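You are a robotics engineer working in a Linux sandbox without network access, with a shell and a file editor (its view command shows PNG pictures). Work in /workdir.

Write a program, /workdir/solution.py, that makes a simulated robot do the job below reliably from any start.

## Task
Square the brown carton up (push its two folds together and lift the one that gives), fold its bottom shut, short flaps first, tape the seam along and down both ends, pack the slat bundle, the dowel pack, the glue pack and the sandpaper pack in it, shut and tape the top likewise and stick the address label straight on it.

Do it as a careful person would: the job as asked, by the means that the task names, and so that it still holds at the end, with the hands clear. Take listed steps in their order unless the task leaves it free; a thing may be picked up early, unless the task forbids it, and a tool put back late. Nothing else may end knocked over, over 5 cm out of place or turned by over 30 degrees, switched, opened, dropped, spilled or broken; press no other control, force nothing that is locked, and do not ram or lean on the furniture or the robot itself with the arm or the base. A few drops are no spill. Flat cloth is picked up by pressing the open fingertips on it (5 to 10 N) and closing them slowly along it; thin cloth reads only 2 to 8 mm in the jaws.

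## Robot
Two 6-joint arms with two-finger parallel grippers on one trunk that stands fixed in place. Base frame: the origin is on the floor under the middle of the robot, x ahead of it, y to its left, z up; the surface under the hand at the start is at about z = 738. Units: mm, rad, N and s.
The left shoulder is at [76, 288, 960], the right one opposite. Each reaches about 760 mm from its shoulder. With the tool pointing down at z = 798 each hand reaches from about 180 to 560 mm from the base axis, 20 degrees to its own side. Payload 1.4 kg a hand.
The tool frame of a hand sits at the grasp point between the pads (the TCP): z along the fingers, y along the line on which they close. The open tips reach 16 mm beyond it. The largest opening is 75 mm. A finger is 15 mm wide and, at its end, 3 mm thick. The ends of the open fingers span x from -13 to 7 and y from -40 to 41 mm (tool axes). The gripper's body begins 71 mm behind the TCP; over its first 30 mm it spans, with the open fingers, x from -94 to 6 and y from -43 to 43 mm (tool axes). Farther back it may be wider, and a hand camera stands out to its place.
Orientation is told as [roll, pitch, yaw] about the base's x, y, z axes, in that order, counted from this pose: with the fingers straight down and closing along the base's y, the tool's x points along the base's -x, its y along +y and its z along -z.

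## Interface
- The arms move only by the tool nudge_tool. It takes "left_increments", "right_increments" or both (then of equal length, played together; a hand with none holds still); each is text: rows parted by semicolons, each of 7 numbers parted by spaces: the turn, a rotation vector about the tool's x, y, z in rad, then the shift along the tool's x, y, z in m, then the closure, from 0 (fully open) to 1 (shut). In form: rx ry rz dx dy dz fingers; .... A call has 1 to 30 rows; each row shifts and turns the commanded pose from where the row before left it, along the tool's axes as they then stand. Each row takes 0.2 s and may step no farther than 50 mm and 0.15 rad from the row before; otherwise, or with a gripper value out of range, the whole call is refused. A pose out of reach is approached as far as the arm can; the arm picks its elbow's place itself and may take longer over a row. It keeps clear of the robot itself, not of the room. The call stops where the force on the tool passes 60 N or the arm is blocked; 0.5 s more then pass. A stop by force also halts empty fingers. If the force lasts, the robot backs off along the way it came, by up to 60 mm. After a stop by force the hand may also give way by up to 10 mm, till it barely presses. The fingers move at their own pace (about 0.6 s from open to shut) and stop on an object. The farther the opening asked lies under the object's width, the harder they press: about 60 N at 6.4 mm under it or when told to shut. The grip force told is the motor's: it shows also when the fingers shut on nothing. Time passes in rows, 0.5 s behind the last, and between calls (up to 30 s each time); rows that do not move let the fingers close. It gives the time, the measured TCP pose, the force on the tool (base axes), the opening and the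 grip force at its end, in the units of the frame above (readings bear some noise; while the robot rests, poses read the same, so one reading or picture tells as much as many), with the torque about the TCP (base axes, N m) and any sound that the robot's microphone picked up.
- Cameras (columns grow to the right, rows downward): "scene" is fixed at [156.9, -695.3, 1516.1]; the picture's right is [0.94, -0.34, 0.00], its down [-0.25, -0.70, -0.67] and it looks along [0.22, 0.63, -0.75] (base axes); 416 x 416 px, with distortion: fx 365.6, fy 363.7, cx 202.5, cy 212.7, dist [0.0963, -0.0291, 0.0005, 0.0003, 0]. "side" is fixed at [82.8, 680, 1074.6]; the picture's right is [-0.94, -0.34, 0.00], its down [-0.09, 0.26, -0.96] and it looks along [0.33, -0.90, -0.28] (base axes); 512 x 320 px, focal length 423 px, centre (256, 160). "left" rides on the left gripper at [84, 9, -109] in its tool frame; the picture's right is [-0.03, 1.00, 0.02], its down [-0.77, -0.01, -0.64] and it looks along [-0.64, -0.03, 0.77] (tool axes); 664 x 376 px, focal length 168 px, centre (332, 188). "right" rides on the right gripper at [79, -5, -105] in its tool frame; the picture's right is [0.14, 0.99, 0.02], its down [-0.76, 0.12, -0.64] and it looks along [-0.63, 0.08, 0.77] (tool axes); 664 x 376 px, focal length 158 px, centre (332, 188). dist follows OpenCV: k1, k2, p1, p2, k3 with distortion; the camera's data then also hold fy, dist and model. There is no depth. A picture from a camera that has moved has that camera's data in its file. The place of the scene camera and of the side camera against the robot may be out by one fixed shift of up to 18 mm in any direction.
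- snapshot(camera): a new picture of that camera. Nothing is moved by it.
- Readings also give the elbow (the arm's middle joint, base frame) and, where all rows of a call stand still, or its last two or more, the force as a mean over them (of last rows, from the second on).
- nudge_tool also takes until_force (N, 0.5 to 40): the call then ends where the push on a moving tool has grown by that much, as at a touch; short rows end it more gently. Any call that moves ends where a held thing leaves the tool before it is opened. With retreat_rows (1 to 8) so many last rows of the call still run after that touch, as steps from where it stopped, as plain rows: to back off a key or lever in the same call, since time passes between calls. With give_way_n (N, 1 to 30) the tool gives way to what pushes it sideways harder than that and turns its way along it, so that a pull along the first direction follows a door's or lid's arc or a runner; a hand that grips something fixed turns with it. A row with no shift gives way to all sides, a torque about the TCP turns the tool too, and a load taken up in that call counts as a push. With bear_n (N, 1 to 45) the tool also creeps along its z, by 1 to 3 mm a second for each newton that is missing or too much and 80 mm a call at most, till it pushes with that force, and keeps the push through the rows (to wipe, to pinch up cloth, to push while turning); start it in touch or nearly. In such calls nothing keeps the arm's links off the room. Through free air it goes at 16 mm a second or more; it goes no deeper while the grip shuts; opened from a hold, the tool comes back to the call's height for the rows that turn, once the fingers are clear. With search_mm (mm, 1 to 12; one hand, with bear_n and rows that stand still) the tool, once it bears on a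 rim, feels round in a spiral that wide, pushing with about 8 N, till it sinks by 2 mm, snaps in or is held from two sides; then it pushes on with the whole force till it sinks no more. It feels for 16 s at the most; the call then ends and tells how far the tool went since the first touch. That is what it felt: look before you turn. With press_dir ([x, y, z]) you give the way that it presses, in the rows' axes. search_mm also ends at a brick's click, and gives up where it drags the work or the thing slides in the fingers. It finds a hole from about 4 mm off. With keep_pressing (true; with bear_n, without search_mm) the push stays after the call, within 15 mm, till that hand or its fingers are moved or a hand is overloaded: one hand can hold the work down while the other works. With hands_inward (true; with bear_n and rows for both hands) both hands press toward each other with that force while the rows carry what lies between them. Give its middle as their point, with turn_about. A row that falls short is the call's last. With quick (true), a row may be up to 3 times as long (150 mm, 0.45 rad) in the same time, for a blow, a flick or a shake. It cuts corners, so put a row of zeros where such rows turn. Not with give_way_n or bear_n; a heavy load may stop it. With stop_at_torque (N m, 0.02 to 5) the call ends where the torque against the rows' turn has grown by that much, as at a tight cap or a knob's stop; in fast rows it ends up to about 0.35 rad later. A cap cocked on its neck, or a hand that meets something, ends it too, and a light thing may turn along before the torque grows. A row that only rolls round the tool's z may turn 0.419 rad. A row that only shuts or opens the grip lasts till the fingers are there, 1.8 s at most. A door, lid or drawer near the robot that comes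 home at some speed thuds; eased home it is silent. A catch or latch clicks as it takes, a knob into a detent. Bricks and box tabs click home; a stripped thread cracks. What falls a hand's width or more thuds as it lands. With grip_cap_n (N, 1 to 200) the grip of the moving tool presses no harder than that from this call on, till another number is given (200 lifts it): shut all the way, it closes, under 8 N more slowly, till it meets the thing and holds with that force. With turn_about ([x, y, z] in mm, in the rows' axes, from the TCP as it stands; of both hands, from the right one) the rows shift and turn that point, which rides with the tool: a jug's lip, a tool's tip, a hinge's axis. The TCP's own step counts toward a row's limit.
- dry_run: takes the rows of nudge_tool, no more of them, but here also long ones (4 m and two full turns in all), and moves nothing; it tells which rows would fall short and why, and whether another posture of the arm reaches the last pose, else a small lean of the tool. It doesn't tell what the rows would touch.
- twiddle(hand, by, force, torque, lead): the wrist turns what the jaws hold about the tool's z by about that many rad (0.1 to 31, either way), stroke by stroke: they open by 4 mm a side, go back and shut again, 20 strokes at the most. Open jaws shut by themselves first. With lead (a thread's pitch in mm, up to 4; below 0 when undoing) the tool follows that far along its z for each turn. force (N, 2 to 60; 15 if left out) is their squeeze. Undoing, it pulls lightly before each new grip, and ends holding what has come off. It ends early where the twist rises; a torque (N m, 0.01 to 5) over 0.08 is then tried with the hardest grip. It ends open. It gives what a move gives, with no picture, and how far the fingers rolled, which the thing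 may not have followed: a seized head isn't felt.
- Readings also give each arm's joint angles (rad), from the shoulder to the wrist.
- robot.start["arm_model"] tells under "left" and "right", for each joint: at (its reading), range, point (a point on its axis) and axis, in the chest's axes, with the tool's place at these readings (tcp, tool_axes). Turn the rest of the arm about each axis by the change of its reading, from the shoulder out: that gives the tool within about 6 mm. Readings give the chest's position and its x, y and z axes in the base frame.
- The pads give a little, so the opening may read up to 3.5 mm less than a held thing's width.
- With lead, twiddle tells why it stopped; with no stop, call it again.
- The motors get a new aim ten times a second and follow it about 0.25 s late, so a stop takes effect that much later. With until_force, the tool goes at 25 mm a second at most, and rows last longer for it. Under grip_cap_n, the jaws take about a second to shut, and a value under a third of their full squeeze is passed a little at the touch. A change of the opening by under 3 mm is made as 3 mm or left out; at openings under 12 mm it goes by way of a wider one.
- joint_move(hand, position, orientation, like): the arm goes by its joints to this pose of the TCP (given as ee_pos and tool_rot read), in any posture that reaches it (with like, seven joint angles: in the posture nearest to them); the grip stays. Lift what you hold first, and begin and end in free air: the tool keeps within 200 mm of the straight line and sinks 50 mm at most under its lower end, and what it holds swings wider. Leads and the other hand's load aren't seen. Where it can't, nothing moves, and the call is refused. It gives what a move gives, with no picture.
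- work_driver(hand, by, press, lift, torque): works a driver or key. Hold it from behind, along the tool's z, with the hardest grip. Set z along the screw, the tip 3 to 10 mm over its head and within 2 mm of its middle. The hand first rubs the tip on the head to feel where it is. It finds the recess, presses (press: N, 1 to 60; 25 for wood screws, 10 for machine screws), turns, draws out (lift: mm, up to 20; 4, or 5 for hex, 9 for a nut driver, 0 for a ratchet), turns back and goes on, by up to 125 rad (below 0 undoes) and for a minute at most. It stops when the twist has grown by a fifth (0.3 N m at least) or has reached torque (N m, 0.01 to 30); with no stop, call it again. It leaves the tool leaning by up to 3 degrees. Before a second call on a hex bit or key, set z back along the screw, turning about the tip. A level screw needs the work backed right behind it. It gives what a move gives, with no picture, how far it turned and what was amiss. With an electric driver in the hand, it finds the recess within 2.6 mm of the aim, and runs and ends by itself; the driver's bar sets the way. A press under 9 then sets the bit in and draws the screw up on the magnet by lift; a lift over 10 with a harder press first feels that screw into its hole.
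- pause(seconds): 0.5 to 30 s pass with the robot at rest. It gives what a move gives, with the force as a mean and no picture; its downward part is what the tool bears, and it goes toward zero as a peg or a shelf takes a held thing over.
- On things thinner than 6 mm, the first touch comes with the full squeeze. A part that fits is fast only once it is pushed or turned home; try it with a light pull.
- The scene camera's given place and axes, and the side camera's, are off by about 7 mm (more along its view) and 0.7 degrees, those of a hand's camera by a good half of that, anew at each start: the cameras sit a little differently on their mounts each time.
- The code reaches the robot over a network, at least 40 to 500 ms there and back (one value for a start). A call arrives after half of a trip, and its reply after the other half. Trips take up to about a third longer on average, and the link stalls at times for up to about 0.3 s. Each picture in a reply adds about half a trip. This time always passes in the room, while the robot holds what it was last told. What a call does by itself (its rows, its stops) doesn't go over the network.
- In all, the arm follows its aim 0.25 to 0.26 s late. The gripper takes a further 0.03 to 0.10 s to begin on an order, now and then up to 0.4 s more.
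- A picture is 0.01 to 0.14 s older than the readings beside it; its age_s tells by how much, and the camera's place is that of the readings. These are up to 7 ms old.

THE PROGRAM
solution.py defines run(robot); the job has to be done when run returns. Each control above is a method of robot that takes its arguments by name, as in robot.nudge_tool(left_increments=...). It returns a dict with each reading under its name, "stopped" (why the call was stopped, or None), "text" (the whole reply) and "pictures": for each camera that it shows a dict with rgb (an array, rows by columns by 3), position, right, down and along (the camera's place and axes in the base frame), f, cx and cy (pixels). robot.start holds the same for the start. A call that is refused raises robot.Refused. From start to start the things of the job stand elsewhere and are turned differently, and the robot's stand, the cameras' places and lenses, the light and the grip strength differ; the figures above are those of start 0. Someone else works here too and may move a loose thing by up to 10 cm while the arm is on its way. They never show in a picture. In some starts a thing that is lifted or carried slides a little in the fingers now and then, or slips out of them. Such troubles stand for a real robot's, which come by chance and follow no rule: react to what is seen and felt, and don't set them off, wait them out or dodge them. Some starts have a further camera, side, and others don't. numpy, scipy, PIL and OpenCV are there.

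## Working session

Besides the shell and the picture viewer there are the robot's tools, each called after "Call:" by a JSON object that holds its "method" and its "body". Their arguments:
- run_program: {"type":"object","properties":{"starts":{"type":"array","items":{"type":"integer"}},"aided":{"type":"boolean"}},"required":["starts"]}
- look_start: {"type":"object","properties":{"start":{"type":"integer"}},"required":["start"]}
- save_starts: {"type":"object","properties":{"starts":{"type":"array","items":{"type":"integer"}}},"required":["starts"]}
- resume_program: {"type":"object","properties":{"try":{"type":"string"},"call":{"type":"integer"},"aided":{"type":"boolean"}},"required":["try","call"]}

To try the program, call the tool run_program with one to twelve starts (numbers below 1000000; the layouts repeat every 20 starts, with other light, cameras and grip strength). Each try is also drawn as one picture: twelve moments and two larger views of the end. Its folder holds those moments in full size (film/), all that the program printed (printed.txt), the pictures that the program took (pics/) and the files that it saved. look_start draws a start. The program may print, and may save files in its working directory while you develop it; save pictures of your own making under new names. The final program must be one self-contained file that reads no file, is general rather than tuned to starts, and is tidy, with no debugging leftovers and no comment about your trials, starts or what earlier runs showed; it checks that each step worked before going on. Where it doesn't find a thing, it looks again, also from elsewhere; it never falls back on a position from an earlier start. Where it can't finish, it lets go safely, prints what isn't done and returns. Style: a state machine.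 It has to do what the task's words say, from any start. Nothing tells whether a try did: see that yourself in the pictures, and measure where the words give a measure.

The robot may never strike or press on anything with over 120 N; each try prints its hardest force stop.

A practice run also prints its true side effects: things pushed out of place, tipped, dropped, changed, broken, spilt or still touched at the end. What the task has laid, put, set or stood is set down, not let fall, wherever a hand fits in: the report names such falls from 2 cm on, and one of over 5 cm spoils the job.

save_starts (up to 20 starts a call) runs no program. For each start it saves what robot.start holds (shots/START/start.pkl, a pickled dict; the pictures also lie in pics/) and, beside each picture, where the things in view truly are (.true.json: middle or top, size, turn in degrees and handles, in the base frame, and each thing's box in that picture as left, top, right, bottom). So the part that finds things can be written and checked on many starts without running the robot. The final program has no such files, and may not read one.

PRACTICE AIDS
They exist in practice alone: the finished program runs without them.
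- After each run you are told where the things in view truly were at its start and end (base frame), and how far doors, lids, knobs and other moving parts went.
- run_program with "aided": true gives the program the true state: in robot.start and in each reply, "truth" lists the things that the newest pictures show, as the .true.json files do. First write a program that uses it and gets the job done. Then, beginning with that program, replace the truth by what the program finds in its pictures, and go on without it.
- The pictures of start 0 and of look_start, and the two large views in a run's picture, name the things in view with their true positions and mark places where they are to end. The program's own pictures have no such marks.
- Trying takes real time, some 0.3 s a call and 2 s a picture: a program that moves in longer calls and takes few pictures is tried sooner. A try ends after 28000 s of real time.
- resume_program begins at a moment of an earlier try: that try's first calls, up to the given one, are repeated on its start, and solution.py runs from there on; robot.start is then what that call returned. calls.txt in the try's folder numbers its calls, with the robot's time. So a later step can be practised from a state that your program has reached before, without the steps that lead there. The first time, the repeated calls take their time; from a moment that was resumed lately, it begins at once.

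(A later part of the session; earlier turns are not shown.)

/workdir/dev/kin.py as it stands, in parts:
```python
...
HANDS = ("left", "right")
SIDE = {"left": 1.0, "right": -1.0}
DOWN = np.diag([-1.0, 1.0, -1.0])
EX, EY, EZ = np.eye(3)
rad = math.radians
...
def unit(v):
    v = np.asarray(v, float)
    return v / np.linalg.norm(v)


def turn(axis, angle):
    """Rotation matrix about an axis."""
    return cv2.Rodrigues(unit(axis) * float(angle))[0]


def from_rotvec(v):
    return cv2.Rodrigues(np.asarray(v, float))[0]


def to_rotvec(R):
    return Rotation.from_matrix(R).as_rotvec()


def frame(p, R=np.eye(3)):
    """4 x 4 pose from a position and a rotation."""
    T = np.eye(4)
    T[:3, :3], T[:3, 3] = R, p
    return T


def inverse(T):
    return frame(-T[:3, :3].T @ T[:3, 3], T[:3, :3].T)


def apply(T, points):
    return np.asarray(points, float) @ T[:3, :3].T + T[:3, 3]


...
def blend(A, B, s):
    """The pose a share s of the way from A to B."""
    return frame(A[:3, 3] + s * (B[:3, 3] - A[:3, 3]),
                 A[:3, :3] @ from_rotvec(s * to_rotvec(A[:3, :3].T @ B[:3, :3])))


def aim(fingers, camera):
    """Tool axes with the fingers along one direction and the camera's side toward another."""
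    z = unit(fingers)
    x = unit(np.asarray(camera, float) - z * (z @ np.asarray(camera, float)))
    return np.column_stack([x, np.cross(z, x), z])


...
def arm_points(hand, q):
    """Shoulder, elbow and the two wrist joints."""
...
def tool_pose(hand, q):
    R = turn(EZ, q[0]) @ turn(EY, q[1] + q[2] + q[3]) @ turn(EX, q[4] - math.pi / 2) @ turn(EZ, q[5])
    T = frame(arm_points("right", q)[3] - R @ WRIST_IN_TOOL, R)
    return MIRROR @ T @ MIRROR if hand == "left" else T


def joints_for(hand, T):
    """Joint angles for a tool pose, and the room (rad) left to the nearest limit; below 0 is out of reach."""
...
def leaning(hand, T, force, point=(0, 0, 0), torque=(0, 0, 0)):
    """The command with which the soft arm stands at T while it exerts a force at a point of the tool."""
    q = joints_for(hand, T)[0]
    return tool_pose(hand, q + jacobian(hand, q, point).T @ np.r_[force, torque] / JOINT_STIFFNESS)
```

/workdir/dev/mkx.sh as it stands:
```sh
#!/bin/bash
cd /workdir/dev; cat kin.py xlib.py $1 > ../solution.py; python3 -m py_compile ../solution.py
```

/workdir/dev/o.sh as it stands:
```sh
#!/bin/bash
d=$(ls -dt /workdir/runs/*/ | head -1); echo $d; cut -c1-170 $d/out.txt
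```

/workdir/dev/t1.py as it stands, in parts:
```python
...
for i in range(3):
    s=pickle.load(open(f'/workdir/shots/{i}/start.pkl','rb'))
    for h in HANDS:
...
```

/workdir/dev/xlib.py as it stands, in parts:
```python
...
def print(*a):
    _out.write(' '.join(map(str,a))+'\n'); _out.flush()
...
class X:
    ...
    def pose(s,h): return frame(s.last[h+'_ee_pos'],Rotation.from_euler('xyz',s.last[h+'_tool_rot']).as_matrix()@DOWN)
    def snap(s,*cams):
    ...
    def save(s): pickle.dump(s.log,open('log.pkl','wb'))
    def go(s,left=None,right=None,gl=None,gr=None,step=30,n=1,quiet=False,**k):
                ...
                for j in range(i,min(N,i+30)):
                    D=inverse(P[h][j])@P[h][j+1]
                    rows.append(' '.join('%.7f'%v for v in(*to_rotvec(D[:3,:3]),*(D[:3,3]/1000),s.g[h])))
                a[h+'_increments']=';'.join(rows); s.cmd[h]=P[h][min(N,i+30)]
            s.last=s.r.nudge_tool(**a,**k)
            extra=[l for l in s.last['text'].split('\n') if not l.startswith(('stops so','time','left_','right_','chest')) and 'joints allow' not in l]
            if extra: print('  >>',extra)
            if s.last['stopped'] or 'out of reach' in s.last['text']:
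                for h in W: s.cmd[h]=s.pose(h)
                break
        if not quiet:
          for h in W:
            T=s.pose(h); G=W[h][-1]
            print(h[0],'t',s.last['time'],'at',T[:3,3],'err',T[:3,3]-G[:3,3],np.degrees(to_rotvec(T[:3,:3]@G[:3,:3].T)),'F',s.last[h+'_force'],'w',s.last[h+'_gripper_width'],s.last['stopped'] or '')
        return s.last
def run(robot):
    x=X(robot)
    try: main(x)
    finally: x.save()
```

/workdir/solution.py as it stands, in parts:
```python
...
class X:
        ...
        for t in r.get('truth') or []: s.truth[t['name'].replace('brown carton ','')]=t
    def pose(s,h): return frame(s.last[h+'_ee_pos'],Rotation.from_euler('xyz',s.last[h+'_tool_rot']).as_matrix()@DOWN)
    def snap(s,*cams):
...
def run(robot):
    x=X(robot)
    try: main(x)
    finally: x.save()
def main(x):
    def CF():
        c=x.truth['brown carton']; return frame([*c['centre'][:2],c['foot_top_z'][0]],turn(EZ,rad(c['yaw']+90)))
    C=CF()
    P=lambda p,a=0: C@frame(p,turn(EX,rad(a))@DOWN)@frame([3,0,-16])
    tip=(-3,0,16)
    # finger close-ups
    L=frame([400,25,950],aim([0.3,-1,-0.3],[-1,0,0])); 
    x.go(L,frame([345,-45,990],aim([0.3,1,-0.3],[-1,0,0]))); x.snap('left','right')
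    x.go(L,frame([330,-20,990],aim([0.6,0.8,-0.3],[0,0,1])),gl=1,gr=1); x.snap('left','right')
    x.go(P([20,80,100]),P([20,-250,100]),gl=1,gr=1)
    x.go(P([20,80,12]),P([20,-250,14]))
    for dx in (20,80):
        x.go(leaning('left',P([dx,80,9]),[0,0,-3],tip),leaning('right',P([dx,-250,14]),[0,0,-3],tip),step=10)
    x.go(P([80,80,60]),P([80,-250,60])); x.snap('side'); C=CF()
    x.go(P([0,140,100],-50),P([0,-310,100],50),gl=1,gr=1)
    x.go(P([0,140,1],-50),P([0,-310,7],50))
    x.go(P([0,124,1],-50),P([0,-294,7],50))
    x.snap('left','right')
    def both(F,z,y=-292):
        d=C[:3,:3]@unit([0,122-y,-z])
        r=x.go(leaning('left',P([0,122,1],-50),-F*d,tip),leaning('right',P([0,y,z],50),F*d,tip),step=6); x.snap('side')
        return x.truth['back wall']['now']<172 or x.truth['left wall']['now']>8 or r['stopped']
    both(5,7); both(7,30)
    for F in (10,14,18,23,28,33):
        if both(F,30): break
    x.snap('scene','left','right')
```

```bash
cd /workdir; dev/o.sh; python3 dev/sheet.py - 3 660 scene left right
```

```text
/workdir/runs/008_start5/
l t 2.8 at [403.7  26.3 952.7] err [3.7 1.3 2.7] [ 0.5 -0.4  0.6] F [1.3, 0.8, 0.2] w 74.9 
r t 2.8 at [345.5 -44.4 992. ] err [0.5 0.6 2. ] [-0.2 -0.5 -0.2] F [0.3, 0.1, 1.9] w 74.9 
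   snap 0 left brown[253  16 743] y-90.0 t0 bw=178 lw=2
   snap 1 right brown[253  16 743] y-90.0 t0 bw=178 lw=2
  !! reach right -1.02 [0.71, -0.06, 2.83, -0.9, 1.36, 3.08] 15 16
  >> ['right hand out of reach, approached as far as the arm can: row 8 (row 8: joint 6 at its end (1 is at the shoulder); short by 4.0 mm and 0.14 rad)']
l t 5.4 at [401.8  25.6 950.7] err [1.8 0.6 0.7] [0.1 0.  0.1] F [-0.5, 0.4, -0.8] w 0.0 
r t 5.4 at [339.7 -35.4 990.3] err [  9.7 -15.4   0.3] [-22.9 -44.6  23.4] F [0.6, 0.2, -0.8] w 0.0 
   snap 2 left brown[253  16 743] y-90.0 t0 bw=178 lw=2
   snap 3 right brown[253  16 743] y-90.0 t0 bw=178 lw=2
l t 9.5 at [268.1  95.1 855.5] err [-1.9 -0.9 -1.5] [-0.3 -0.1 -0.1] F [-0.3, 1.1, 0.7] w 0.0 
r t 9.5 at [ 269.2 -233.4  858.4] err [-0.8  0.6  1.4] [ 0.4  0.1 -0.2] F [0.8, -0.4, -0.5] w 0.0 
l t 10.7 at [268.2  93.1 769. ] err [-1.8 -2.9  0. ] [-0.5 -0.3 -0.1] F [0.0, 1.0, 0.6] w 0.0 
r t 10.7 at [ 270.4 -232.1  772.6] err [0.4 1.9 1.6] [ 0.6 -0.3  0. ] F [0.0, -0.6, 1.1] w 0.0 
l t 11.5 at [267.9  94.1 765.7] err [-1.4 -4.1  3.8] [-0.8 -0.3 -0. ] F [-0.8, 0.6, 5.6] w 0.0 
r t 11.5 at [ 269.1 -233.2  769.7] err [-0.5  1.4  1.2] [ 0.5  0.2 -0.1] F [1.3, 0.6, 1.0] w 0.0 
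l t 13.3 at [314.3  95.9 765.9] err [-14.4  -2.3   5.2] [-0.4  2.1 -0.2] F [-2.7, -0.1, 3.1] w 0.0 
r t 13.3 at [ 317.  -233.1  768.7] err [-12.    1.5   1.4] [ 0.2  2.  -0. ] F [-2.1, 0.2, 1.0] w 0.0 
l t 14.3 at [326.5  92.8 813.5] err [-3.5 -3.2 -3.5] [-0.4  0.4 -0.2] F [0.4, -0.2, 0.1] w 0.0 
r t 14.3 at [ 326.3 -231.6  813.7] err [-3.7  2.4 -3.3] [ 0.3  0.7 -0. ] F [-0.9, -0.9, 0.4] w 0.0 
   snap 4 side brown[289  18 743] y-93.0 t0 bw=178 lw=2
l t 16.7 at [293.6 169.2 850.8] err [-0.4 -1.  -0.5] [-0.  -0.3 -0.1] F [-0.9, -0.5, 0.6] w 0.0 
r t 16.7 at [ 267.5 -302.2  850.4] err [-1.6  1.5 -0.9] [-0.7  0.   0.1] F [-0.2, 0.1, 1.6] w 0.0 
  >> ["right hand out of reach, approached as far as the arm can: row 3 (row 3: the arm would meet the robot's body; short by 14.0 mm and 0.0 rad)"]
l t 18.1 at [294.4 169.7 777.3] err [ 0.4 -0.5 25. ] [ 0.1 -0.5 -0.1] F [0.6, -0.1, -0.1] w 0.0 
r t 18.1 at [ 268.1 -303.9  796.4] err [-1.  -0.2 38.1] [ 0.  -0.   0.2] F [-0.4, -0.2, 0.3] w 0.0 
  >> ["right hand out of reach, approached as far as the arm can: row 1 (row 1: the arm would meet the robot's body; short by 20.0 mm and 0.0 rad)"]
l t 18.9 at [293.3 161.6 764.8] err [ 0.2  7.4 12.5] [ 0.1 -0.2 -0.1] F [-0.5, -0.4, 1.1] w 0.0 
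r t 18.9 at [ 267.8 -303.3  794. ] err [ -2.2 -15.6  35.7] [0.1 0.2 0.2] F [-1.0, 0.4, -0.5] w 0.0 
   snap 5 left brown[289  18 743] y-93.0 t0 bw=178 lw=2
   snap 6 right brown[289  18 743] y-93.0 t0 bw=178 lw=2 rw=2
  >> ["right hand out of reach, approached as far as the arm can: row 1 (row 1: the arm would meet the robot's body; short by 6.0 mm and 0.017 rad)"]
l t 20.0 at [293.3 159.2 763.3] err [ 2.5 16.9  2.7] [ 3.2 -0.8  0.4] F [-0.5, 0.8, 0.1] w 0.0 
r t 20.0 at [ 267.8 -303.3  794. ] err [  2.  -30.8  26.4] [-3.8 -1.6  1.3] F [0.3, -0.2, 1.1] w 0.0 
   snap 7 side brown[289  18 743] y-93.0 t0 bw=178 lw=2 rw=2
  >> ["right hand out of reach, approached as far as the arm can: row 1 (row 1: the arm would meet the robot's body; short by 4.0 mm and 0.017 rad)"]
l t 21.0 at [293.5 156.6 763.8] err [ 3.7 18.6 -1.4] [ 4.  -1.1  0.6] F [0.1, 0.7, -1.1] w 0.0 
r t 21.0 at [ 267.2 -302.3  793.7] err [  2.4 -33.9   0.6] [-5.  -2.3  1.8] F [-0.1, 0.0, 1.0] w 0.0 
   snap 8 side brown[289  18 743] y-93.0 t0 bw=178 lw=2 rw=2
  >> ["right hand out of reach, approached as far as the arm can: row 1 (row 1: the arm would meet the robot's body; short by 5.0 mm and 0.017 rad)"]
l t 22.0 at [292.4 153.  764.8] err [ 4.1 20.7 -6.1] [ 5.5 -1.1  0.9] F [-0.2, -0.1, 0.6] w 0.0 
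r t 22.0 at [ 267.2 -302.8  793.6] err [  4.4 -41.3  -4.9] [-7.2 -3.4  2.4] F [0.3, 0.9, 0.2] w 0.0 
   snap 9 side brown[289  18 743] y-93.0 t0 bw=178 lw=2 rw=2
  >> ["right hand out of reach, approached as far as the arm can: row 1 (row 1: the arm would meet the robot's body; short by 6.0 mm and 0.017 rad)"]
l t 23.0 at [290.7 149.6 765.7] err [  4.6  24.6 -13.1] [ 7.3 -1.6  1. ] F [-0.3, -0.3, 0.4] w 0.0 
r t 23.0 at [ 267.2 -302.8  793.6] err [  6.8 -50.1 -12.3] [-10.   -4.9   3.3] F [0.7, -0.9, 0.3] w 0.0 
   snap 10 side brown[289  18 743] y-93.0 t0 bw=178 lw=2 rw=2
  >> ["right hand out of reach, approached as far as the arm can: row 1 (row 1: the arm would meet the robot's body; short by 6.0 mm and 0.017 rad)"]
l t 24.0 at [290.1 146.8 767.9] err [  6.3  28.6 -19.1] [ 9.1 -2.   1.6] F [-0.2, 0.3, 1.0] w 0.0 
r t 24.0 at [ 267.2 -302.8  793.6] err [  9.  -58.4 -19.9] [-12.7  -6.5   4.3] F [-0.3, -0.2, -0.6] w 0.0 
   snap 11 side brown[289  18 743] y-93.0 t0 bw=178 lw=2 rw=2
  >> ["right hand out of reach, approached as far as the arm can: row 1 (row 1: the arm would meet the robot's body; short by 6.0 mm and 0.017 rad)"]
l t 25.0 at [288.5 143.8 769.9] err [  7.8  33.4 -27.5] [11.6 -2.8  1.9] F [-0.1, 0.6, -0.1] w 0.0 
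r t 25.0 at [ 267.2 -302.8  793.6] err [ 11.1 -68.  -29.6] [-16.   -8.5   5.7] F [0.1, -1.2, 0.4] w 0.0 
   snap 12 side brown[289  18 743] y-93.0 t0 bw=178 lw=2 rw=2
l t 28.8 at [278.6 105.1 809.7] err [1.1 1.9 1.5] [-0.2 -0.2  0.3] F [-0.4, 0.1, 0.2] w 0.0 
r t 28.8 at [ 255.1 -226.   832.2] err [ 0.6 -0.1 -0.9] [-0.3 -0.1 -0.1] F [0.0, -0.9, -0.5] w 0.0 
   snap 13 side brown[289  18 743] y-93.0 t0 bw=178 lw=2 rw=2
l t 30.2 at [273.5  98.4 819.5] err [-0.6  1.5  0.4] [-0.2  0.1  0.1] F [-0.5, -0.6, 1.6] w 0.0 
r t 30.2 at [ 255.1 -218.8  842.5] err [ 1.6 -0.9 -0.6] [-0.2 -0.4 -0.2] F [-0.2, -0.4, 0.5] w 0.0 
   snap 14 side brown[289  18 743] y-93.0 t0 bw=178 lw=2 rw=2
   snap 15 scene brown[289  18 743] y-93.0 t0 bw=178 lw=2 rw=2
   snap 16 left brown[289  18 743] y-93.0 t0 bw=178 lw=2 rw=2
   snap 17 right brown[289  18 743] y-93.0 t0 bw=178 lw=2 rw=2
/workdir/runs/008_start5 9
```

View /workdir/pics/z.png

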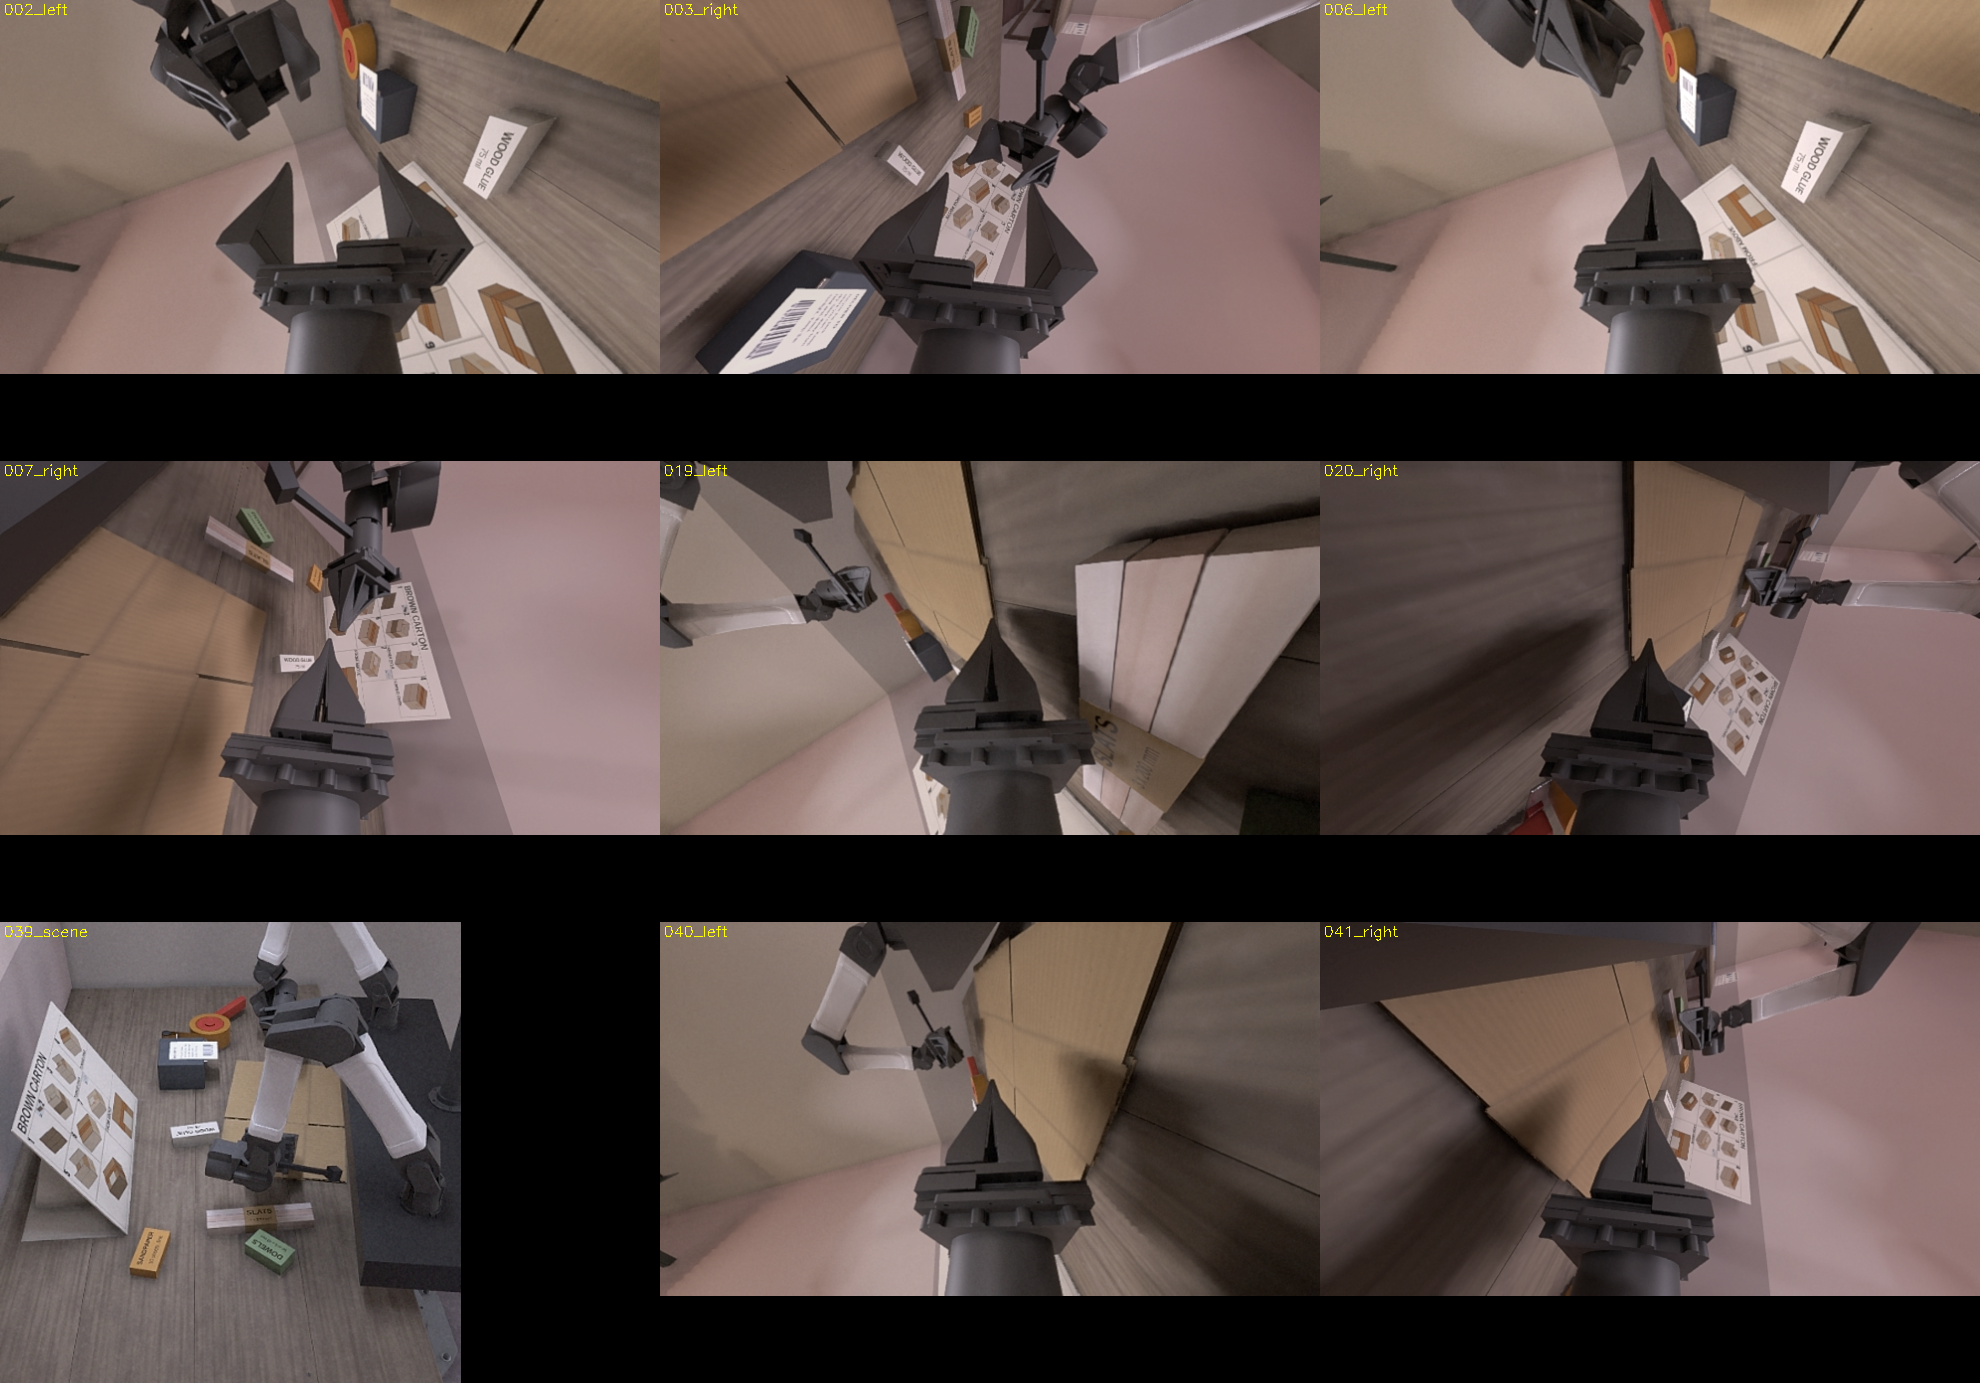

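```bash
cd /workdir; python3 - <<'E'
import sys; sys.path.insert(0,'dev')
from kin import *
import pickle
np.set_printoptions(precision=2,suppress=True)
for f,i,hs in(('runs/007_start5',0,HANDS),('runs/008_start5',5,['right'])):
    r=pickle.load(open(f+'/log.pkl','rb'))[i]['read']
    for h in hs:
        q=np.delete(r[h+'_joint angles'],2); T=tool_pose(h,q); print(h,q,arm_points(h,q).round(0).tolist(),apply(T,[82,0,-107]))
s=open('dev/xlib.py').read()
s=s.replace("                for h in W: s.cmd[h]=s.pose(h)\n","                for h in W: s.cmd[h]=s.pose(h)\n                if not s.last['stopped']: raise StopIteration\n")
s=s.replace("    finally: x.save()","    except StopIteration: x.snap('scene')\n    finally: x.save()")
open('dev/xlib.py','w').write(s)
E
cat > dev/x1.py <<'E'
def rowsto(A,B,n):
    P=[blend(A,B,j/n) for j in range(n+1)]
    return ';'.join(' '.join('%.7f'%v for v in(*to_rotvec((inverse(P[j])@P[j+1])[:3,:3]),*((inverse(P[j])@P[j+1])[:3,3]/1000),1)) for j in range(n))
def main(x):
    rng=np.random.default_rng(0); D=[]
    x.go(frame([330,330,930],DOWN),frame([330,-330,930],DOWN),gl=1,gr=1)
    def ok(h,A,B): return min(joints_for(h,blend(A,B,s))[1] for s in np.linspace(0,1,12))>0.03
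    def rnd(h,lo,hi):
        while True:
            z=unit(rng.normal(size=3)+[0.3,-0.5*SIDE[h],-0.8])
            if z[2]>0.1: continue
            B=frame(rng.uniform(lo,hi),aim(z,rng.normal(size=3)+[-.7,0,0]))
            if ok(h,x.cmd[h],B): return B
    t=time.time()
    for i in range(250):
        B=rnd('right',[130,-600,750],[380,100,900])
        r=x.r.dry_run(right_increments=rowsto(x.cmd['right'],B,20))
        D.append(dict(A=dict(x.cmd),B={'right':B},text=r['text']))
    print(time.time()-t)
    for i in range(450):
        B=rnd('right',[280,-60,780],[480,60,1000]); L=rnd('left',B[:3,3]-60,B[:3,3]+60)
        r=x.r.dry_run(right_increments=rowsto(x.cmd['right'],B,20),left_increments=rowsto(x.cmd['left'],L,20))
        D.append(dict(A=dict(x.cmd),B={'right':B,'left':L},text=r['text']))
    print(time.time()-t, list(r))
    x.snap('left','right')
    pickle.dump(D,open('dry.pkl','wb'))
E
dev/mkx.sh x1.py
```

```text
left [0.09 0.35 2.55 0.14 0.7  0.14] [[80.0, 298.0, 960.0], [170.0, 290.0, 1208.0], [287.0, 280.0, 984.0], [295.0, 279.0, 911.0]] [168.85 233.3  872.99]
right [-0.47  0.55  2.25  0.85  0.82 -0.67] [[78.0, -309.0, 960.0], [200.0, -371.0, 1186.0], [326.0, -434.0, 976.0], [294.0, -418.0, 911.0]] [ 167.52 -372.81  873.82]
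right [-0.5   0.62  2.17  0.83  0.81 -0.64] [[78.0, -310.0, 960.0], [212.0, -382.0, 1175.0], [336.0, -449.0, 966.0], [306.0, -433.0, 901.0]] [ 181.88 -381.22  863.16]
```

Call:
{"method": "run_program", "body": {"starts": [5], "aided": true}}

```text
start 5: the program ran to its end; ended at 88 s after 703 calls; force stops 0; side effects: none; picture: runs/009_start5/film.png
truly, at the start (base frame, mm): brown carton middle [253.0, 16.0, 743.0], turned -90.0 degrees; slat bundle middle [331.0, 262.0, 752.0], turned -170.0 degrees; brown carton inside top [208.0, 16.0, 829.0], turned -90.0 degrees; dowel pack middle [310.0, 343.0, 756.0], turned -34.0 degrees; glue pack middle [477.0, 31.0, 757.0], turned 16.0 degrees; sandpaper pack middle [522.0, 357.0, 752.0], turned -97.0 degrees; address label middle [512.0, -216.0, 816.0], turned -84.0 degrees; brown carton back wall middle [253.0, -154.0, 752.0], turned to 178.0 degrees (shut 90.0, open 0.0); brown carton back top flap middle [347.0, -154.0, 752.0], turned to 0.0 degrees (shut 90.0, open 0.0); brown carton left wall middle [252.0, 51.0, 749.0], turned to 2.0 degrees (shut 90.0, open 0.0); brown carton front top flap middle [346.0, 16.0, 743.0], turned to 0.0 degrees (shut 90.0, open 0.0); brown carton back bottom flap middle [160.0, -154.0, 752.0], turned to 0.0 degrees (shut 90.0, open 0.0); brown carton left top flap middle [342.0, 51.0, 749.0], turned to 0.0 degrees (shut 90.0, open 0.0); brown carton front bottom flap middle [159.0, 15.0, 743.0], turned to 0.0 degrees (shut 90.0, open 0.0); brown carton left bottom flap middle [162.0, 51.0, 749.0], turned to 0.0 degrees (shut 90.0, open 0.0); label feeder middle [538.0, -213.0, 778.0], turned -84.0 degrees
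truly, at the end (base frame, mm): brown carton middle [253.0, 16.0, 743.0], turned -90.0 degrees; slat bundle middle [331.0, 262.0, 752.0], turned -170.0 degrees; brown carton inside top [208.0, 16.0, 829.0], turned -90.0 degrees; dowel pack middle [310.0, 343.0, 756.0], turned -34.0 degrees; glue pack middle [477.0, 31.0, 757.0], turned 16.0 degrees; sandpaper pack middle [522.0, 357.0, 752.0], turned -97.0 degrees; address label middle [512.0, -216.0, 816.0], turned -84.0 degrees; red tape gun middle [478.0, -415.0, 770.0], turned 58.0 degrees; brown carton right wall middle [254.0, -189.0, 746.0], turned to 2.0 degrees (shut 90.0, open 0.0); brown carton back top flap middle [347.0, -154.0, 752.0], turned to 0.0 degrees (shut 90.0, open 0.0); brown carton back wall middle [253.0, -154.0, 752.0], turned to 178.0 degrees (shut 90.0, open 0.0); brown carton right bottom flap middle [164.0, -190.0, 746.0], turned to -0.0 degrees (shut 90.0, open 0.0); label feeder middle [538.0, -213.0, 778.0], turned -84.0 degrees; brown carton back bottom flap middle [160.0, -154.0, 752.0], turned to 0.0 degrees (shut 90.0, open 0.0); brown carton left top flap middle [342.0, 51.0, 749.0], turned to 0.0 degrees (shut 90.0, open 0.0); brown carton left wall middle [252.0, 51.0, 749.0], turned to 2.0 degrees (shut 90.0, open 0.0)
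truly, parts that move: brown carton back wall turns from 90 (shut) to 0 (open) degrees: 178 at the start, 178 to 178 on the way, 178 at the end; brown carton back top flap turns from 90 (shut) to 0 (open) degrees: 0 at the start, 0 to 0 on the way, 0 at the end; brown carton left wall turns from 90 (shut) to 0 (open) degrees: 2 at the start, 2 to 2 on the way, 2 at the end; brown carton front top flap turns from 90 (shut) to 0 (open) degrees: 0 at the start, 0 to 0 on the way, 0 at the end; brown carton back bottom flap turns from 90 (shut) to 0 (open) degrees: 0 at the start, 0 to 0 on the way, 0 at the end; brown carton left top flap turns from 90 (shut) to 0 (open) degrees: 0 at the start, 0 to 0 on the way, 0 at the end; brown carton front bottom flap turns from 90 (shut) to 0 (open) degrees: 0 at the start, 0 to 0 on the way, 0 at the end; brown carton left bottom flap turns from 90 (shut) to 0 (open) degrees: 0 at the start, 0 to 0 on the way, 0 at the end
```

```bash
cd /workdir; dev/o.sh | tail -4; python3 - <<'E'
import sys,re; sys.path.insert(0,'dev')
from kin import *
import pickle,collections
np.set_printoptions(precision=0,suppress=True,linewidth=200)
D=pickle.load(open('runs/009_start5/dry.pkl','rb'))
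c=collections.Counter(re.sub(r'[-\d.]+(, [\d]+)*','N',d['text'])[:150] for d in D)
for k,v in c.most_common(6): print(v,k)
print([d['text'] for d in D[250:] if 'short' in d['text']][0])
n=0
for d in D[:250]:
    m=re.search(r'rows? (\d+)',d['text'])
    if m and 'body' in d['text']:
        T=blend(d['A']['right'],d['B']['right'],(int(m.group(1))-1)/20); q=joints_for('right',T)[0]
        n+=1
        if n<22: print(m.group(1),'tcp',T[:3,3],'cam',apply(T,[79,-5,-105]),'w',arm_points('right',q)[3])
E
```

```text
36.77184820175171
122.74386167526245 ['stopped', 'text', 'every row is in reach', 'truth', 'pictures']
   snap 0 left brown[253  16 743] y-90.0 t0 bw=178 lw=2
   snap 1 right brown[253  16 743] y-90.0 t0 bw=178 lw=2 rw=2
472 every row is in reach
131 left hand would fall short: row N (row N: the arm would meet the other arm; short by N mm and N rad; another posture of the arm reaches the last pose)
80 right hand would fall short: row N (row N: the arm would meet the robot's body; short by N mm and N rad; no clear posture reaches the last pose from h
7 left hand would fall short: row N (row N: the arm would meet the robot's body; short by N mm and N rad; no clear posture reaches the last pose from he
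6 right hand would fall short: row N (row N: the arm would meet the other arm; short by N mm and N rad; another posture of the arm reaches the last pose
3 left hand would fall short: row N (row N: the arm would meet the other arm; short by N mm and N rad; no clear posture reaches the last pose from here;
left hand would fall short: row 14 (row 14: the arm would meet the other arm; short by 9.0 mm and 0.017 rad; another posture of the arm reaches the last pose)
right hand would fall short: row 14 (row 14: the arm would meet the other arm; short by 11.0 mm and 0.035 rad; another posture of the arm reaches the last pose)
15 tcp [ 261. -422.  814.] cam [ 148. -392.  874.] w [ 235. -385.  980.]
18 tcp [ 261. -407.  786.] cam [ 184. -348.  875.] w [ 138. -477.  884.]
20 tcp [ 225. -235.  791.] cam [ 155. -316.  869.] w [ 281. -335.  920.]
20 tcp [ 177. -113.  879.] cam [ 248. -146.  985.] w [ 255. -263.  913.]
16 tcp [ 202. -267.  887.] cam [ 140. -296.  999.] w [ 246. -221. 1047.]
15 tcp [ 192. -306.  884.] cam [ 150. -343. 1003.] w [ 111. -211. 1002.]
19 tcp [ 219. -427.  856.] cam [ 138. -325.  870.] w [ 239. -289.  956.]
15 tcp [ 256. -287.  827.] cam [ 138. -245.  867.] w [ 216. -208.  974.]
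16 tcp [ 181. -154.  871.] cam [ 200. -240.  969.] w [ 326. -184.  960.]
20 tcp [ 183. -307.  813.] cam [ 281. -384.  855.] w [ 317. -265.  913.]
18 tcp [ 191. -114.  862.] cam [ 251. -118.  979.] w [ 140.  -41. 1010.]
15 tcp [260. -43. 811.] cam [ 161. -111.  866.] w [185. -17. 964.]
9 tcp [ 250. -303.  894.] cam [ 141. -310.  968.] w [ 203. -201. 1025.]
13 tcp [ 222. -169.  833.] cam [ 113. -208.  896.] w [ 202. -208. 1000.]
18 tcp [ 286. -166.  835.] cam [ 164. -186.  881.] w [171. -49. 887.]
19 tcp [208. -25. 812.] cam [ 123. -107.  869.] w [212. -87. 972.]
15 tcp [ 274. -455.  836.] cam [ 165. -392.  874.] w [ 178. -484.  976.]
14 tcp [ 256. -249.  908.] cam [ 150. -289.  975.] w [ 220. -224. 1074.]
18 tcp [ 234. -213.  881.] cam [ 138. -230.  969.] w [123. -96. 941.]
9 tcp [ 250. -323.  884.] cam [ 148. -331.  966.] w [ 222. -234. 1029.]
17 tcp [ 198. -438.  788.] cam [ 123. -372.  873.] w [ 212. -432.  959.]
```

```bash
cd /workdir
cat > dev/x1.py <<'E'
def main(x):
    def CF():
        c=x.truth['brown carton']; return frame([*c['centre'][:2],c['foot_top_z'][0]],turn(EZ,rad(c['yaw']+90)))
    C=CF()
    P=lambda p,a=0: C@frame(p,turn(EX,rad(a))@DOWN)@frame([3,0,-16])
    tip=(-3,0,16)
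    x.go(P([0,140,100],-50),P([0,-310,100],50),gl=1,gr=1,quiet=True)
    x.go(P([0,140,-3],-50),P([0,-310,-3],50))
    x.go(P([0,124,0],-50),P([0,-294,9],50))
    x.snap('left','right')
    def both(F,z,y=-292):
        d=C[:3,:3]@unit([0,122-y,-z])
        r=x.go(leaning('left',P([0,122,0],-50),-F*d,tip),leaning('right',P([0,y,z],50),F*d,tip),step=6); x.snap('scene')
        return x.truth['back wall']['now']<172 or x.truth['left wall']['now']>8 or r['stopped']
    both(5,7); both(7,30)
    for F in (10,14,18,23,28,33):
        if both(F,30): break
    x.snap('left','right')
E
dev/mkx.sh x1.py
```

```text
(no output)
```

Call:
{"method": "run_program", "body": {"starts": [9], "aided": true}}

```text
start 9: the program ran to its end; ended at 3 s after 2 calls; force stops 0; side effects: none; picture: runs/010_start9/film.png
truly, at the start (base frame, mm): brown carton middle [412.0, -93.0, 738.0], turned -84.0 degrees; slat bundle middle [380.0, 155.0, 748.0], turned 173.0 degrees; brown carton inside top [367.0, -98.0, 825.0], turned -84.0 degrees; dowel pack middle [625.0, -21.0, 754.0], turned -53.0 degrees; glue pack middle [542.0, 182.0, 755.0], turned -47.0 degrees; sandpaper pack middle [424.0, 291.0, 750.0], turned -135.0 degrees; address label middle [603.0, -431.0, 812.0], turned -123.0 degrees; brown carton front bottom flap middle [319.0, -104.0, 738.0], turned to 0.0 degrees (shut 90.0, open 0.0); brown carton left bottom flap middle [319.0, -69.0, 745.0], turned to 0.0 degrees (shut 90.0, open 0.0); brown carton back bottom flap middle [337.0, -273.0, 748.0], turned to 0.0 degrees (shut 90.0, open 0.0); brown carton left wall middle [408.0, -59.0, 745.0], turned to 2.0 degrees (shut 90.0, open 0.0); brown carton back wall middle [431.0, -262.0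, 748.0], turned to 178.0 degrees (shut 90.0, open 0.0); brown carton left top flap middle [497.0, -49.0, 745.0], turned to 0.0 degrees (shut 90.0, open 0.0); brown carton front top flap middle [505.0, -83.0, 738.0], turned to 0.0 degrees (shut 90.0, open 0.0); brown carton back top flap middle [524.0, -252.0, 748.0], turned to 0.0 degrees (shut 90.0, open 0.0); red tape gun middle [315.0, -515.0, 766.0], turned 58.0 degrees
truly, at the end (base frame, mm): brown carton middle [412.0, -93.0, 738.0], turned -84.0 degrees; slat bundle middle [380.0, 155.0, 748.0], turned 173.0 degrees; brown carton inside top [367.0, -98.0, 825.0], turned -84.0 degrees; dowel pack middle [625.0, -21.0, 754.0], turned -53.0 degrees; glue pack middle [542.0, 182.0, 755.0], turned -47.0 degrees; sandpaper pack middle [424.0, 291.0, 750.0], turned -135.0 degrees; address label middle [603.0, -431.0, 812.0], turned -123.0 degrees; brown carton right wall middle [435.0, -297.0, 741.0], turned to 2.0 degrees (shut 90.0, open 0.0); brown carton right bottom flap middle [345.0, -307.0, 741.0], turned to -0.0 degrees (shut 90.0, open 0.0); brown carton back wall middle [431.0, -262.0, 748.0], turned to 178.0 degrees (shut 90.0, open 0.0); brown carton left wall middle [408.0, -59.0, 745.0], turned to 2.0 degrees (shut 90.0, open 0.0); brown carton back bottom flap middle [337.0, -273.0, 748.0], turned to 0.0 degrees (shut 90.0, open 0.0); brown carton right top flap middle [524.0, -287.0, 741.0], turned to -0.0 degrees (shut 90.0, open 0.0); red tape gun middle [315.0, -515.0, 766.0], turned 58.0 degrees; brown carton left bottom flap middle [319.0, -69.0, 745.0], turned to 0.0 degrees (shut 90.0, open 0.0); brown carton left top flap middle [497.0, -49.0, 745.0], turned to 0.0 degrees (shut 90.0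, open 0.0)
truly, parts that move: brown carton front bottom flap turns from 90 (shut) to 0 (open) degrees: 0 at the start, 0 to 0 on the way, 0 at the end; brown carton left bottom flap turns from 90 (shut) to 0 (open) degrees: 0 at the start, 0 to 0 on the way, 0 at the end; brown carton back bottom flap turns from 90 (shut) to 0 (open) degrees: 0 at the start, 0 to 0 on the way, 0 at the end; brown carton left wall turns from 90 (shut) to 0 (open) degrees: 2 at the start, 2 to 2 on the way, 2 at the end; brown carton back wall turns from 90 (shut) to 0 (open) degrees: 178 at the start, 178 to 178 on the way, 178 at the end; brown carton left top flap turns from 90 (shut) to 0 (open) degrees: 0 at the start, 0 to 0 on the way, 0 at the end; brown carton front top flap turns from 90 (shut) to 0 (open) degrees: 0 at the start, 0 to 0 on the way, 0 at the end; brown carton back top flap turns from 90 (shut) to 0 (open) degrees: 0 at the start, 0 to 0 on the way, 0 at the end
```

```bash
cd /workdir; dev/o.sh; python3 dev/sheet.py - 2 660 left right
```

```text
/workdir/runs/010_start9/
  !! reach right -0.49 [-0.49, 1.46, 0.24, 2.03, 0.88, -0.81] 12 13
  >> ['right hand out of reach, approached as far as the arm can: row 11 (row 11: joint 4 at its end (1 is at the shoulder); short by 24.0 mm and 0.07 rad)']
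   snap 0 scene brown[412 -93 738] y-84.0 t0 bw=178 lw=2Traceback (most recent call last):
  File "/workdir/dev/sheet.py", line 23, in <module>
    cv2.imwrite('/workdir/pics/z.png',np.vstack([np.hstack(out[i:i+cols]) for i in range(0,len(out),cols)]))
                                      ~~~~~~~~~^^^^^^^^^^^^^^^^^^^^^^^^^^^^^^^^^^^^^^^^^^^^^^^^^^^^^^^^^^^^
    return _nx.concatenate(arrs, 0, dtype=dtype, casting=casting)
           ~~~~~~~~~~~~~~~^^^^^^^^^^^^^^^^^^^^^^^^^^^^^^^^^^^^^^^
ValueError: need at least one array to concatenate
```

View /workdir/pics/z.png

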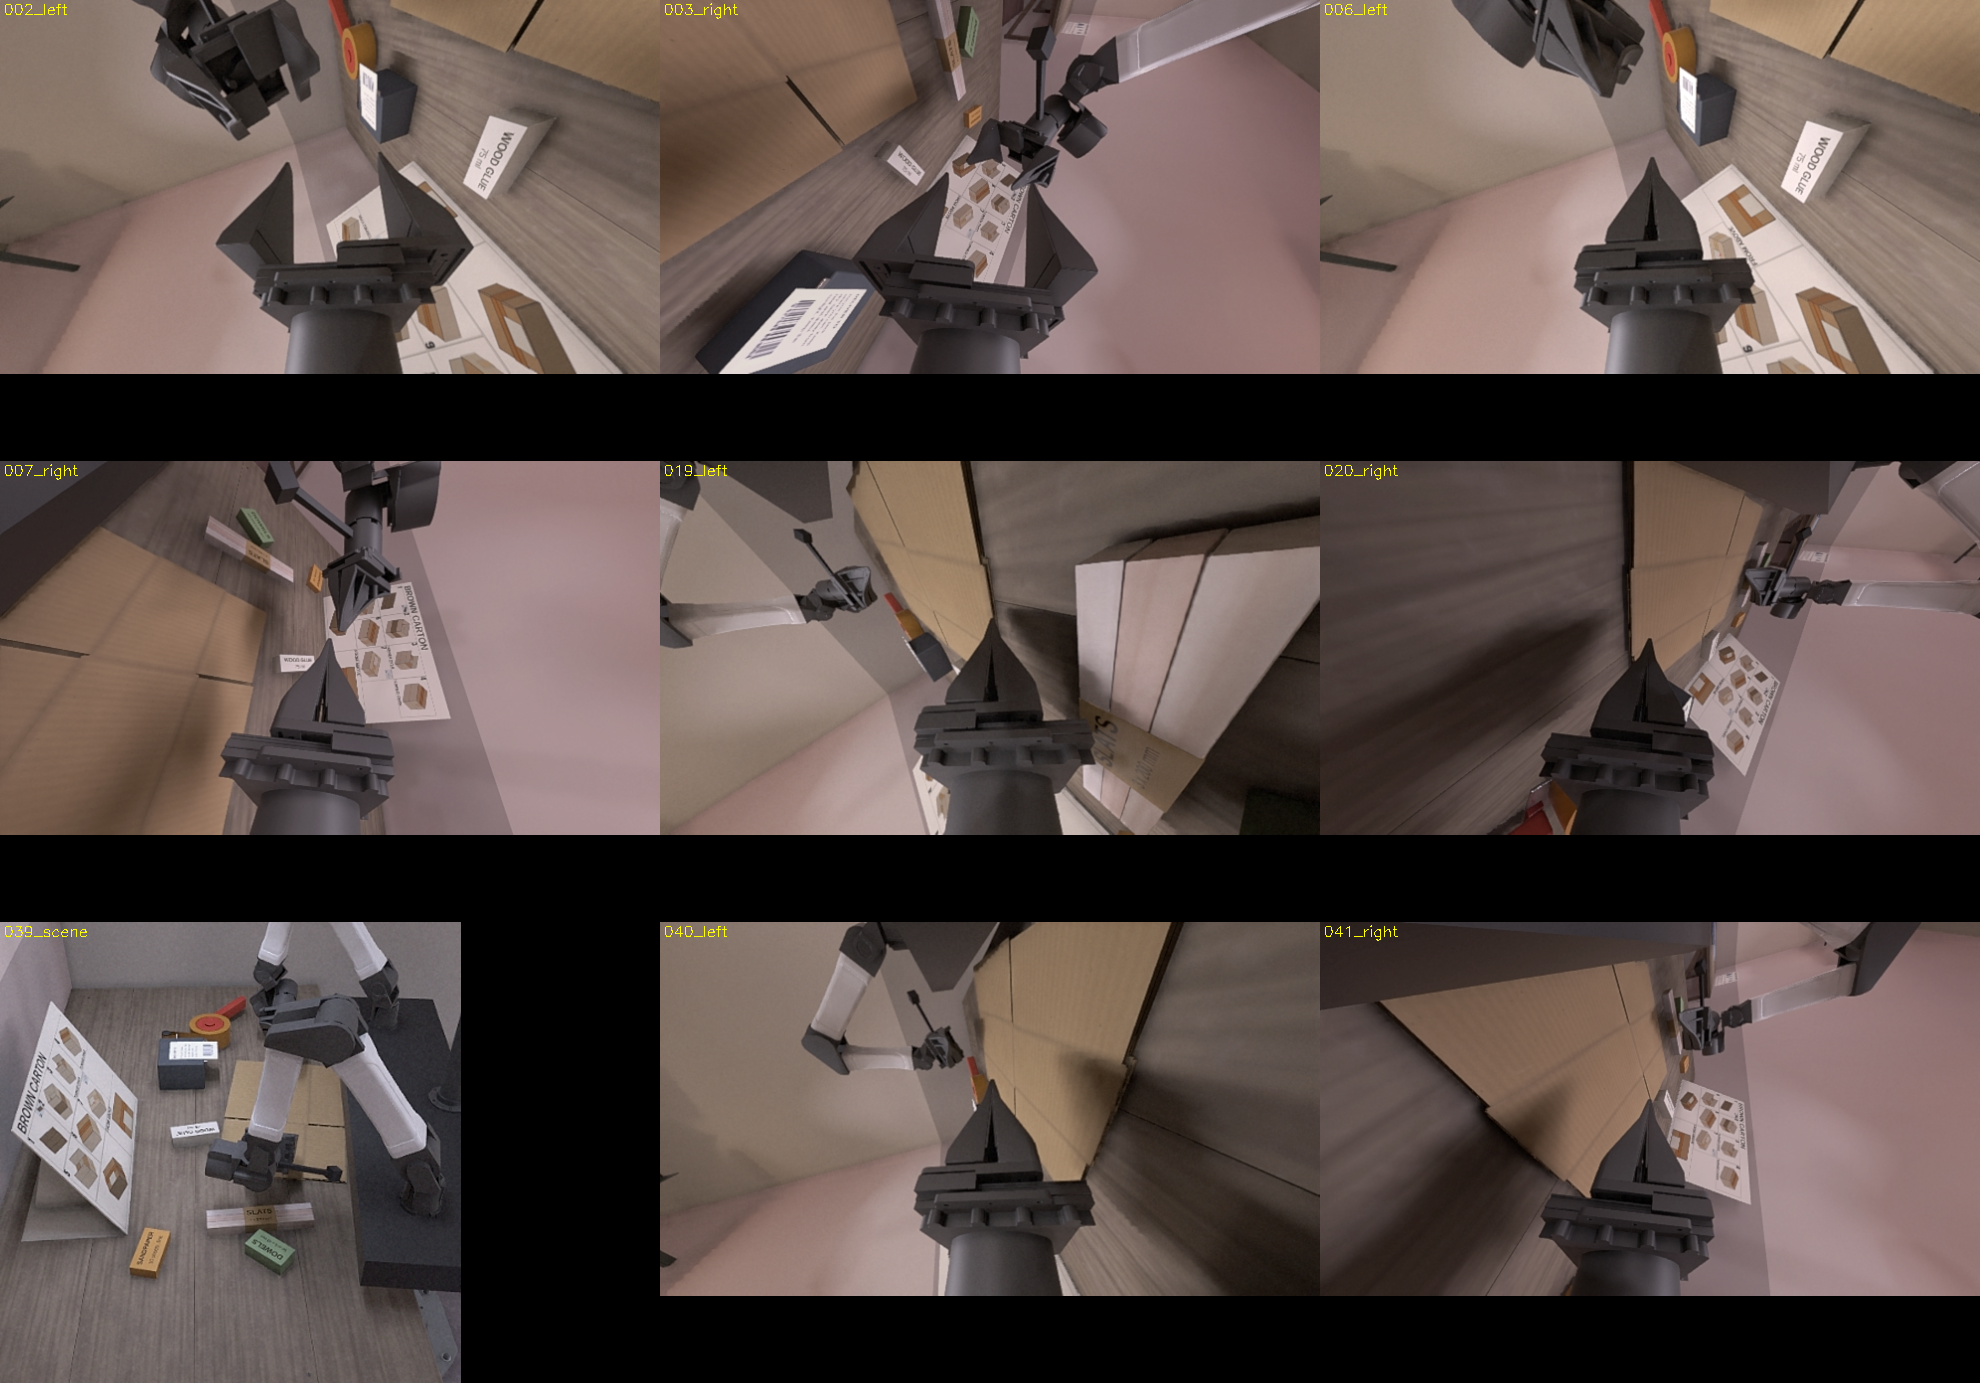

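```bash
cd /workdir; cat > dev/fake.py <<'E'
"""kinematic stand-in: python3 dev/fake.py START  (runs solution.py, prints reach warnings)"""
import sys,os,json,glob,pickle,importlib.util
sys.path.insert(0,'/workdir/dev')
from kin import *
class Fake:
    class Refused(Exception): pass
    def __init__(s,i):
        s.start=pickle.load(open(f'/workdir/shots/{i}/start.pkl','rb')); seen={}
        for f in glob.glob(f'/workdir/shots/{i}/pics/*.true.json'):
            for t in json.load(open(f))['things']: seen[t['name']]=t
        s.start['truth']=list(seen.values())
        s.T={h:frame(s.start[h+'_ee_pos'],Rotation.from_euler('xyz',s.start[h+'_tool_rot']).as_matrix()@DOWN) for h in HANDS}
    def rep(s):
        r=dict(s.start); r['text']=''
        for h in HANDS:
            r[h+'_ee_pos']=list(s.T[h][:3,3]); r[h+'_tool_rot']=list(Rotation.from_matrix(s.T[h][:3,:3]@DOWN).as_euler('xyz'))
            r[h+'_joint angles']=list(np.insert(joints_for(h,s.T[h])[0],2,0))
        return r
    def nudge_tool(s,**k):
        for h in HANDS:
            for row in (k.get(h+'_increments') or '').split(';'):
                if row:
                    v=np.array(row.split(),float); s.T[h]=s.T[h]@frame(v[3:6]*1000,from_rotvec(v[:3]))
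        return s.rep()
    def snapshot(s,camera):
        if camera not in s.start['pictures']: raise s.Refused
        return s.rep()
    def pause(s,seconds): return s.rep()
if __name__=='__main__':
    os.makedirs('/tmp/fake',exist_ok=True); os.chdir('/tmp/fake')
    sp=importlib.util.spec_from_file_location('sol','/workdir/solution.py'); m=importlib.util.module_from_spec(sp); sp.loader.exec_module(m)
    m.run(Fake(int(sys.argv[1]))); os.system('grep -n "!!" out.txt; echo fake done')
E
python3 - <<'E'
s=open('/workdir/dev/x1.py').read()
s=s.replace("    x.go(P([0,140,100],-50)","""    x.go(P([20,80,100]),P([20,-250,100]),gl=1,gr=1,quiet=True)
    x.go(P([20,80,12]),P([20,-250,14]),quiet=True)
    for dx in (0,1):
        x.go(leaning('left',P([20+105*dx,80-10*dx,9]),[0,0,-4],tip),leaning('right',P([20+105*dx,-250-10*dx,11]),[0,0,-4],tip),step=10,quiet=True)
    x.go(P([110,80,60]),P([110,-250,60]),quiet=True); x.snap('side'); C=CF()
    x.go(P([0,140,100],-50)""",1).replace("x.snap('scene')","x.snap('side')")
open('/workdir/dev/x1.py','w').write(s)
E
dev/mkx.sh x1.py; python3 dev/fake.py 5
```

```text
fake done
```

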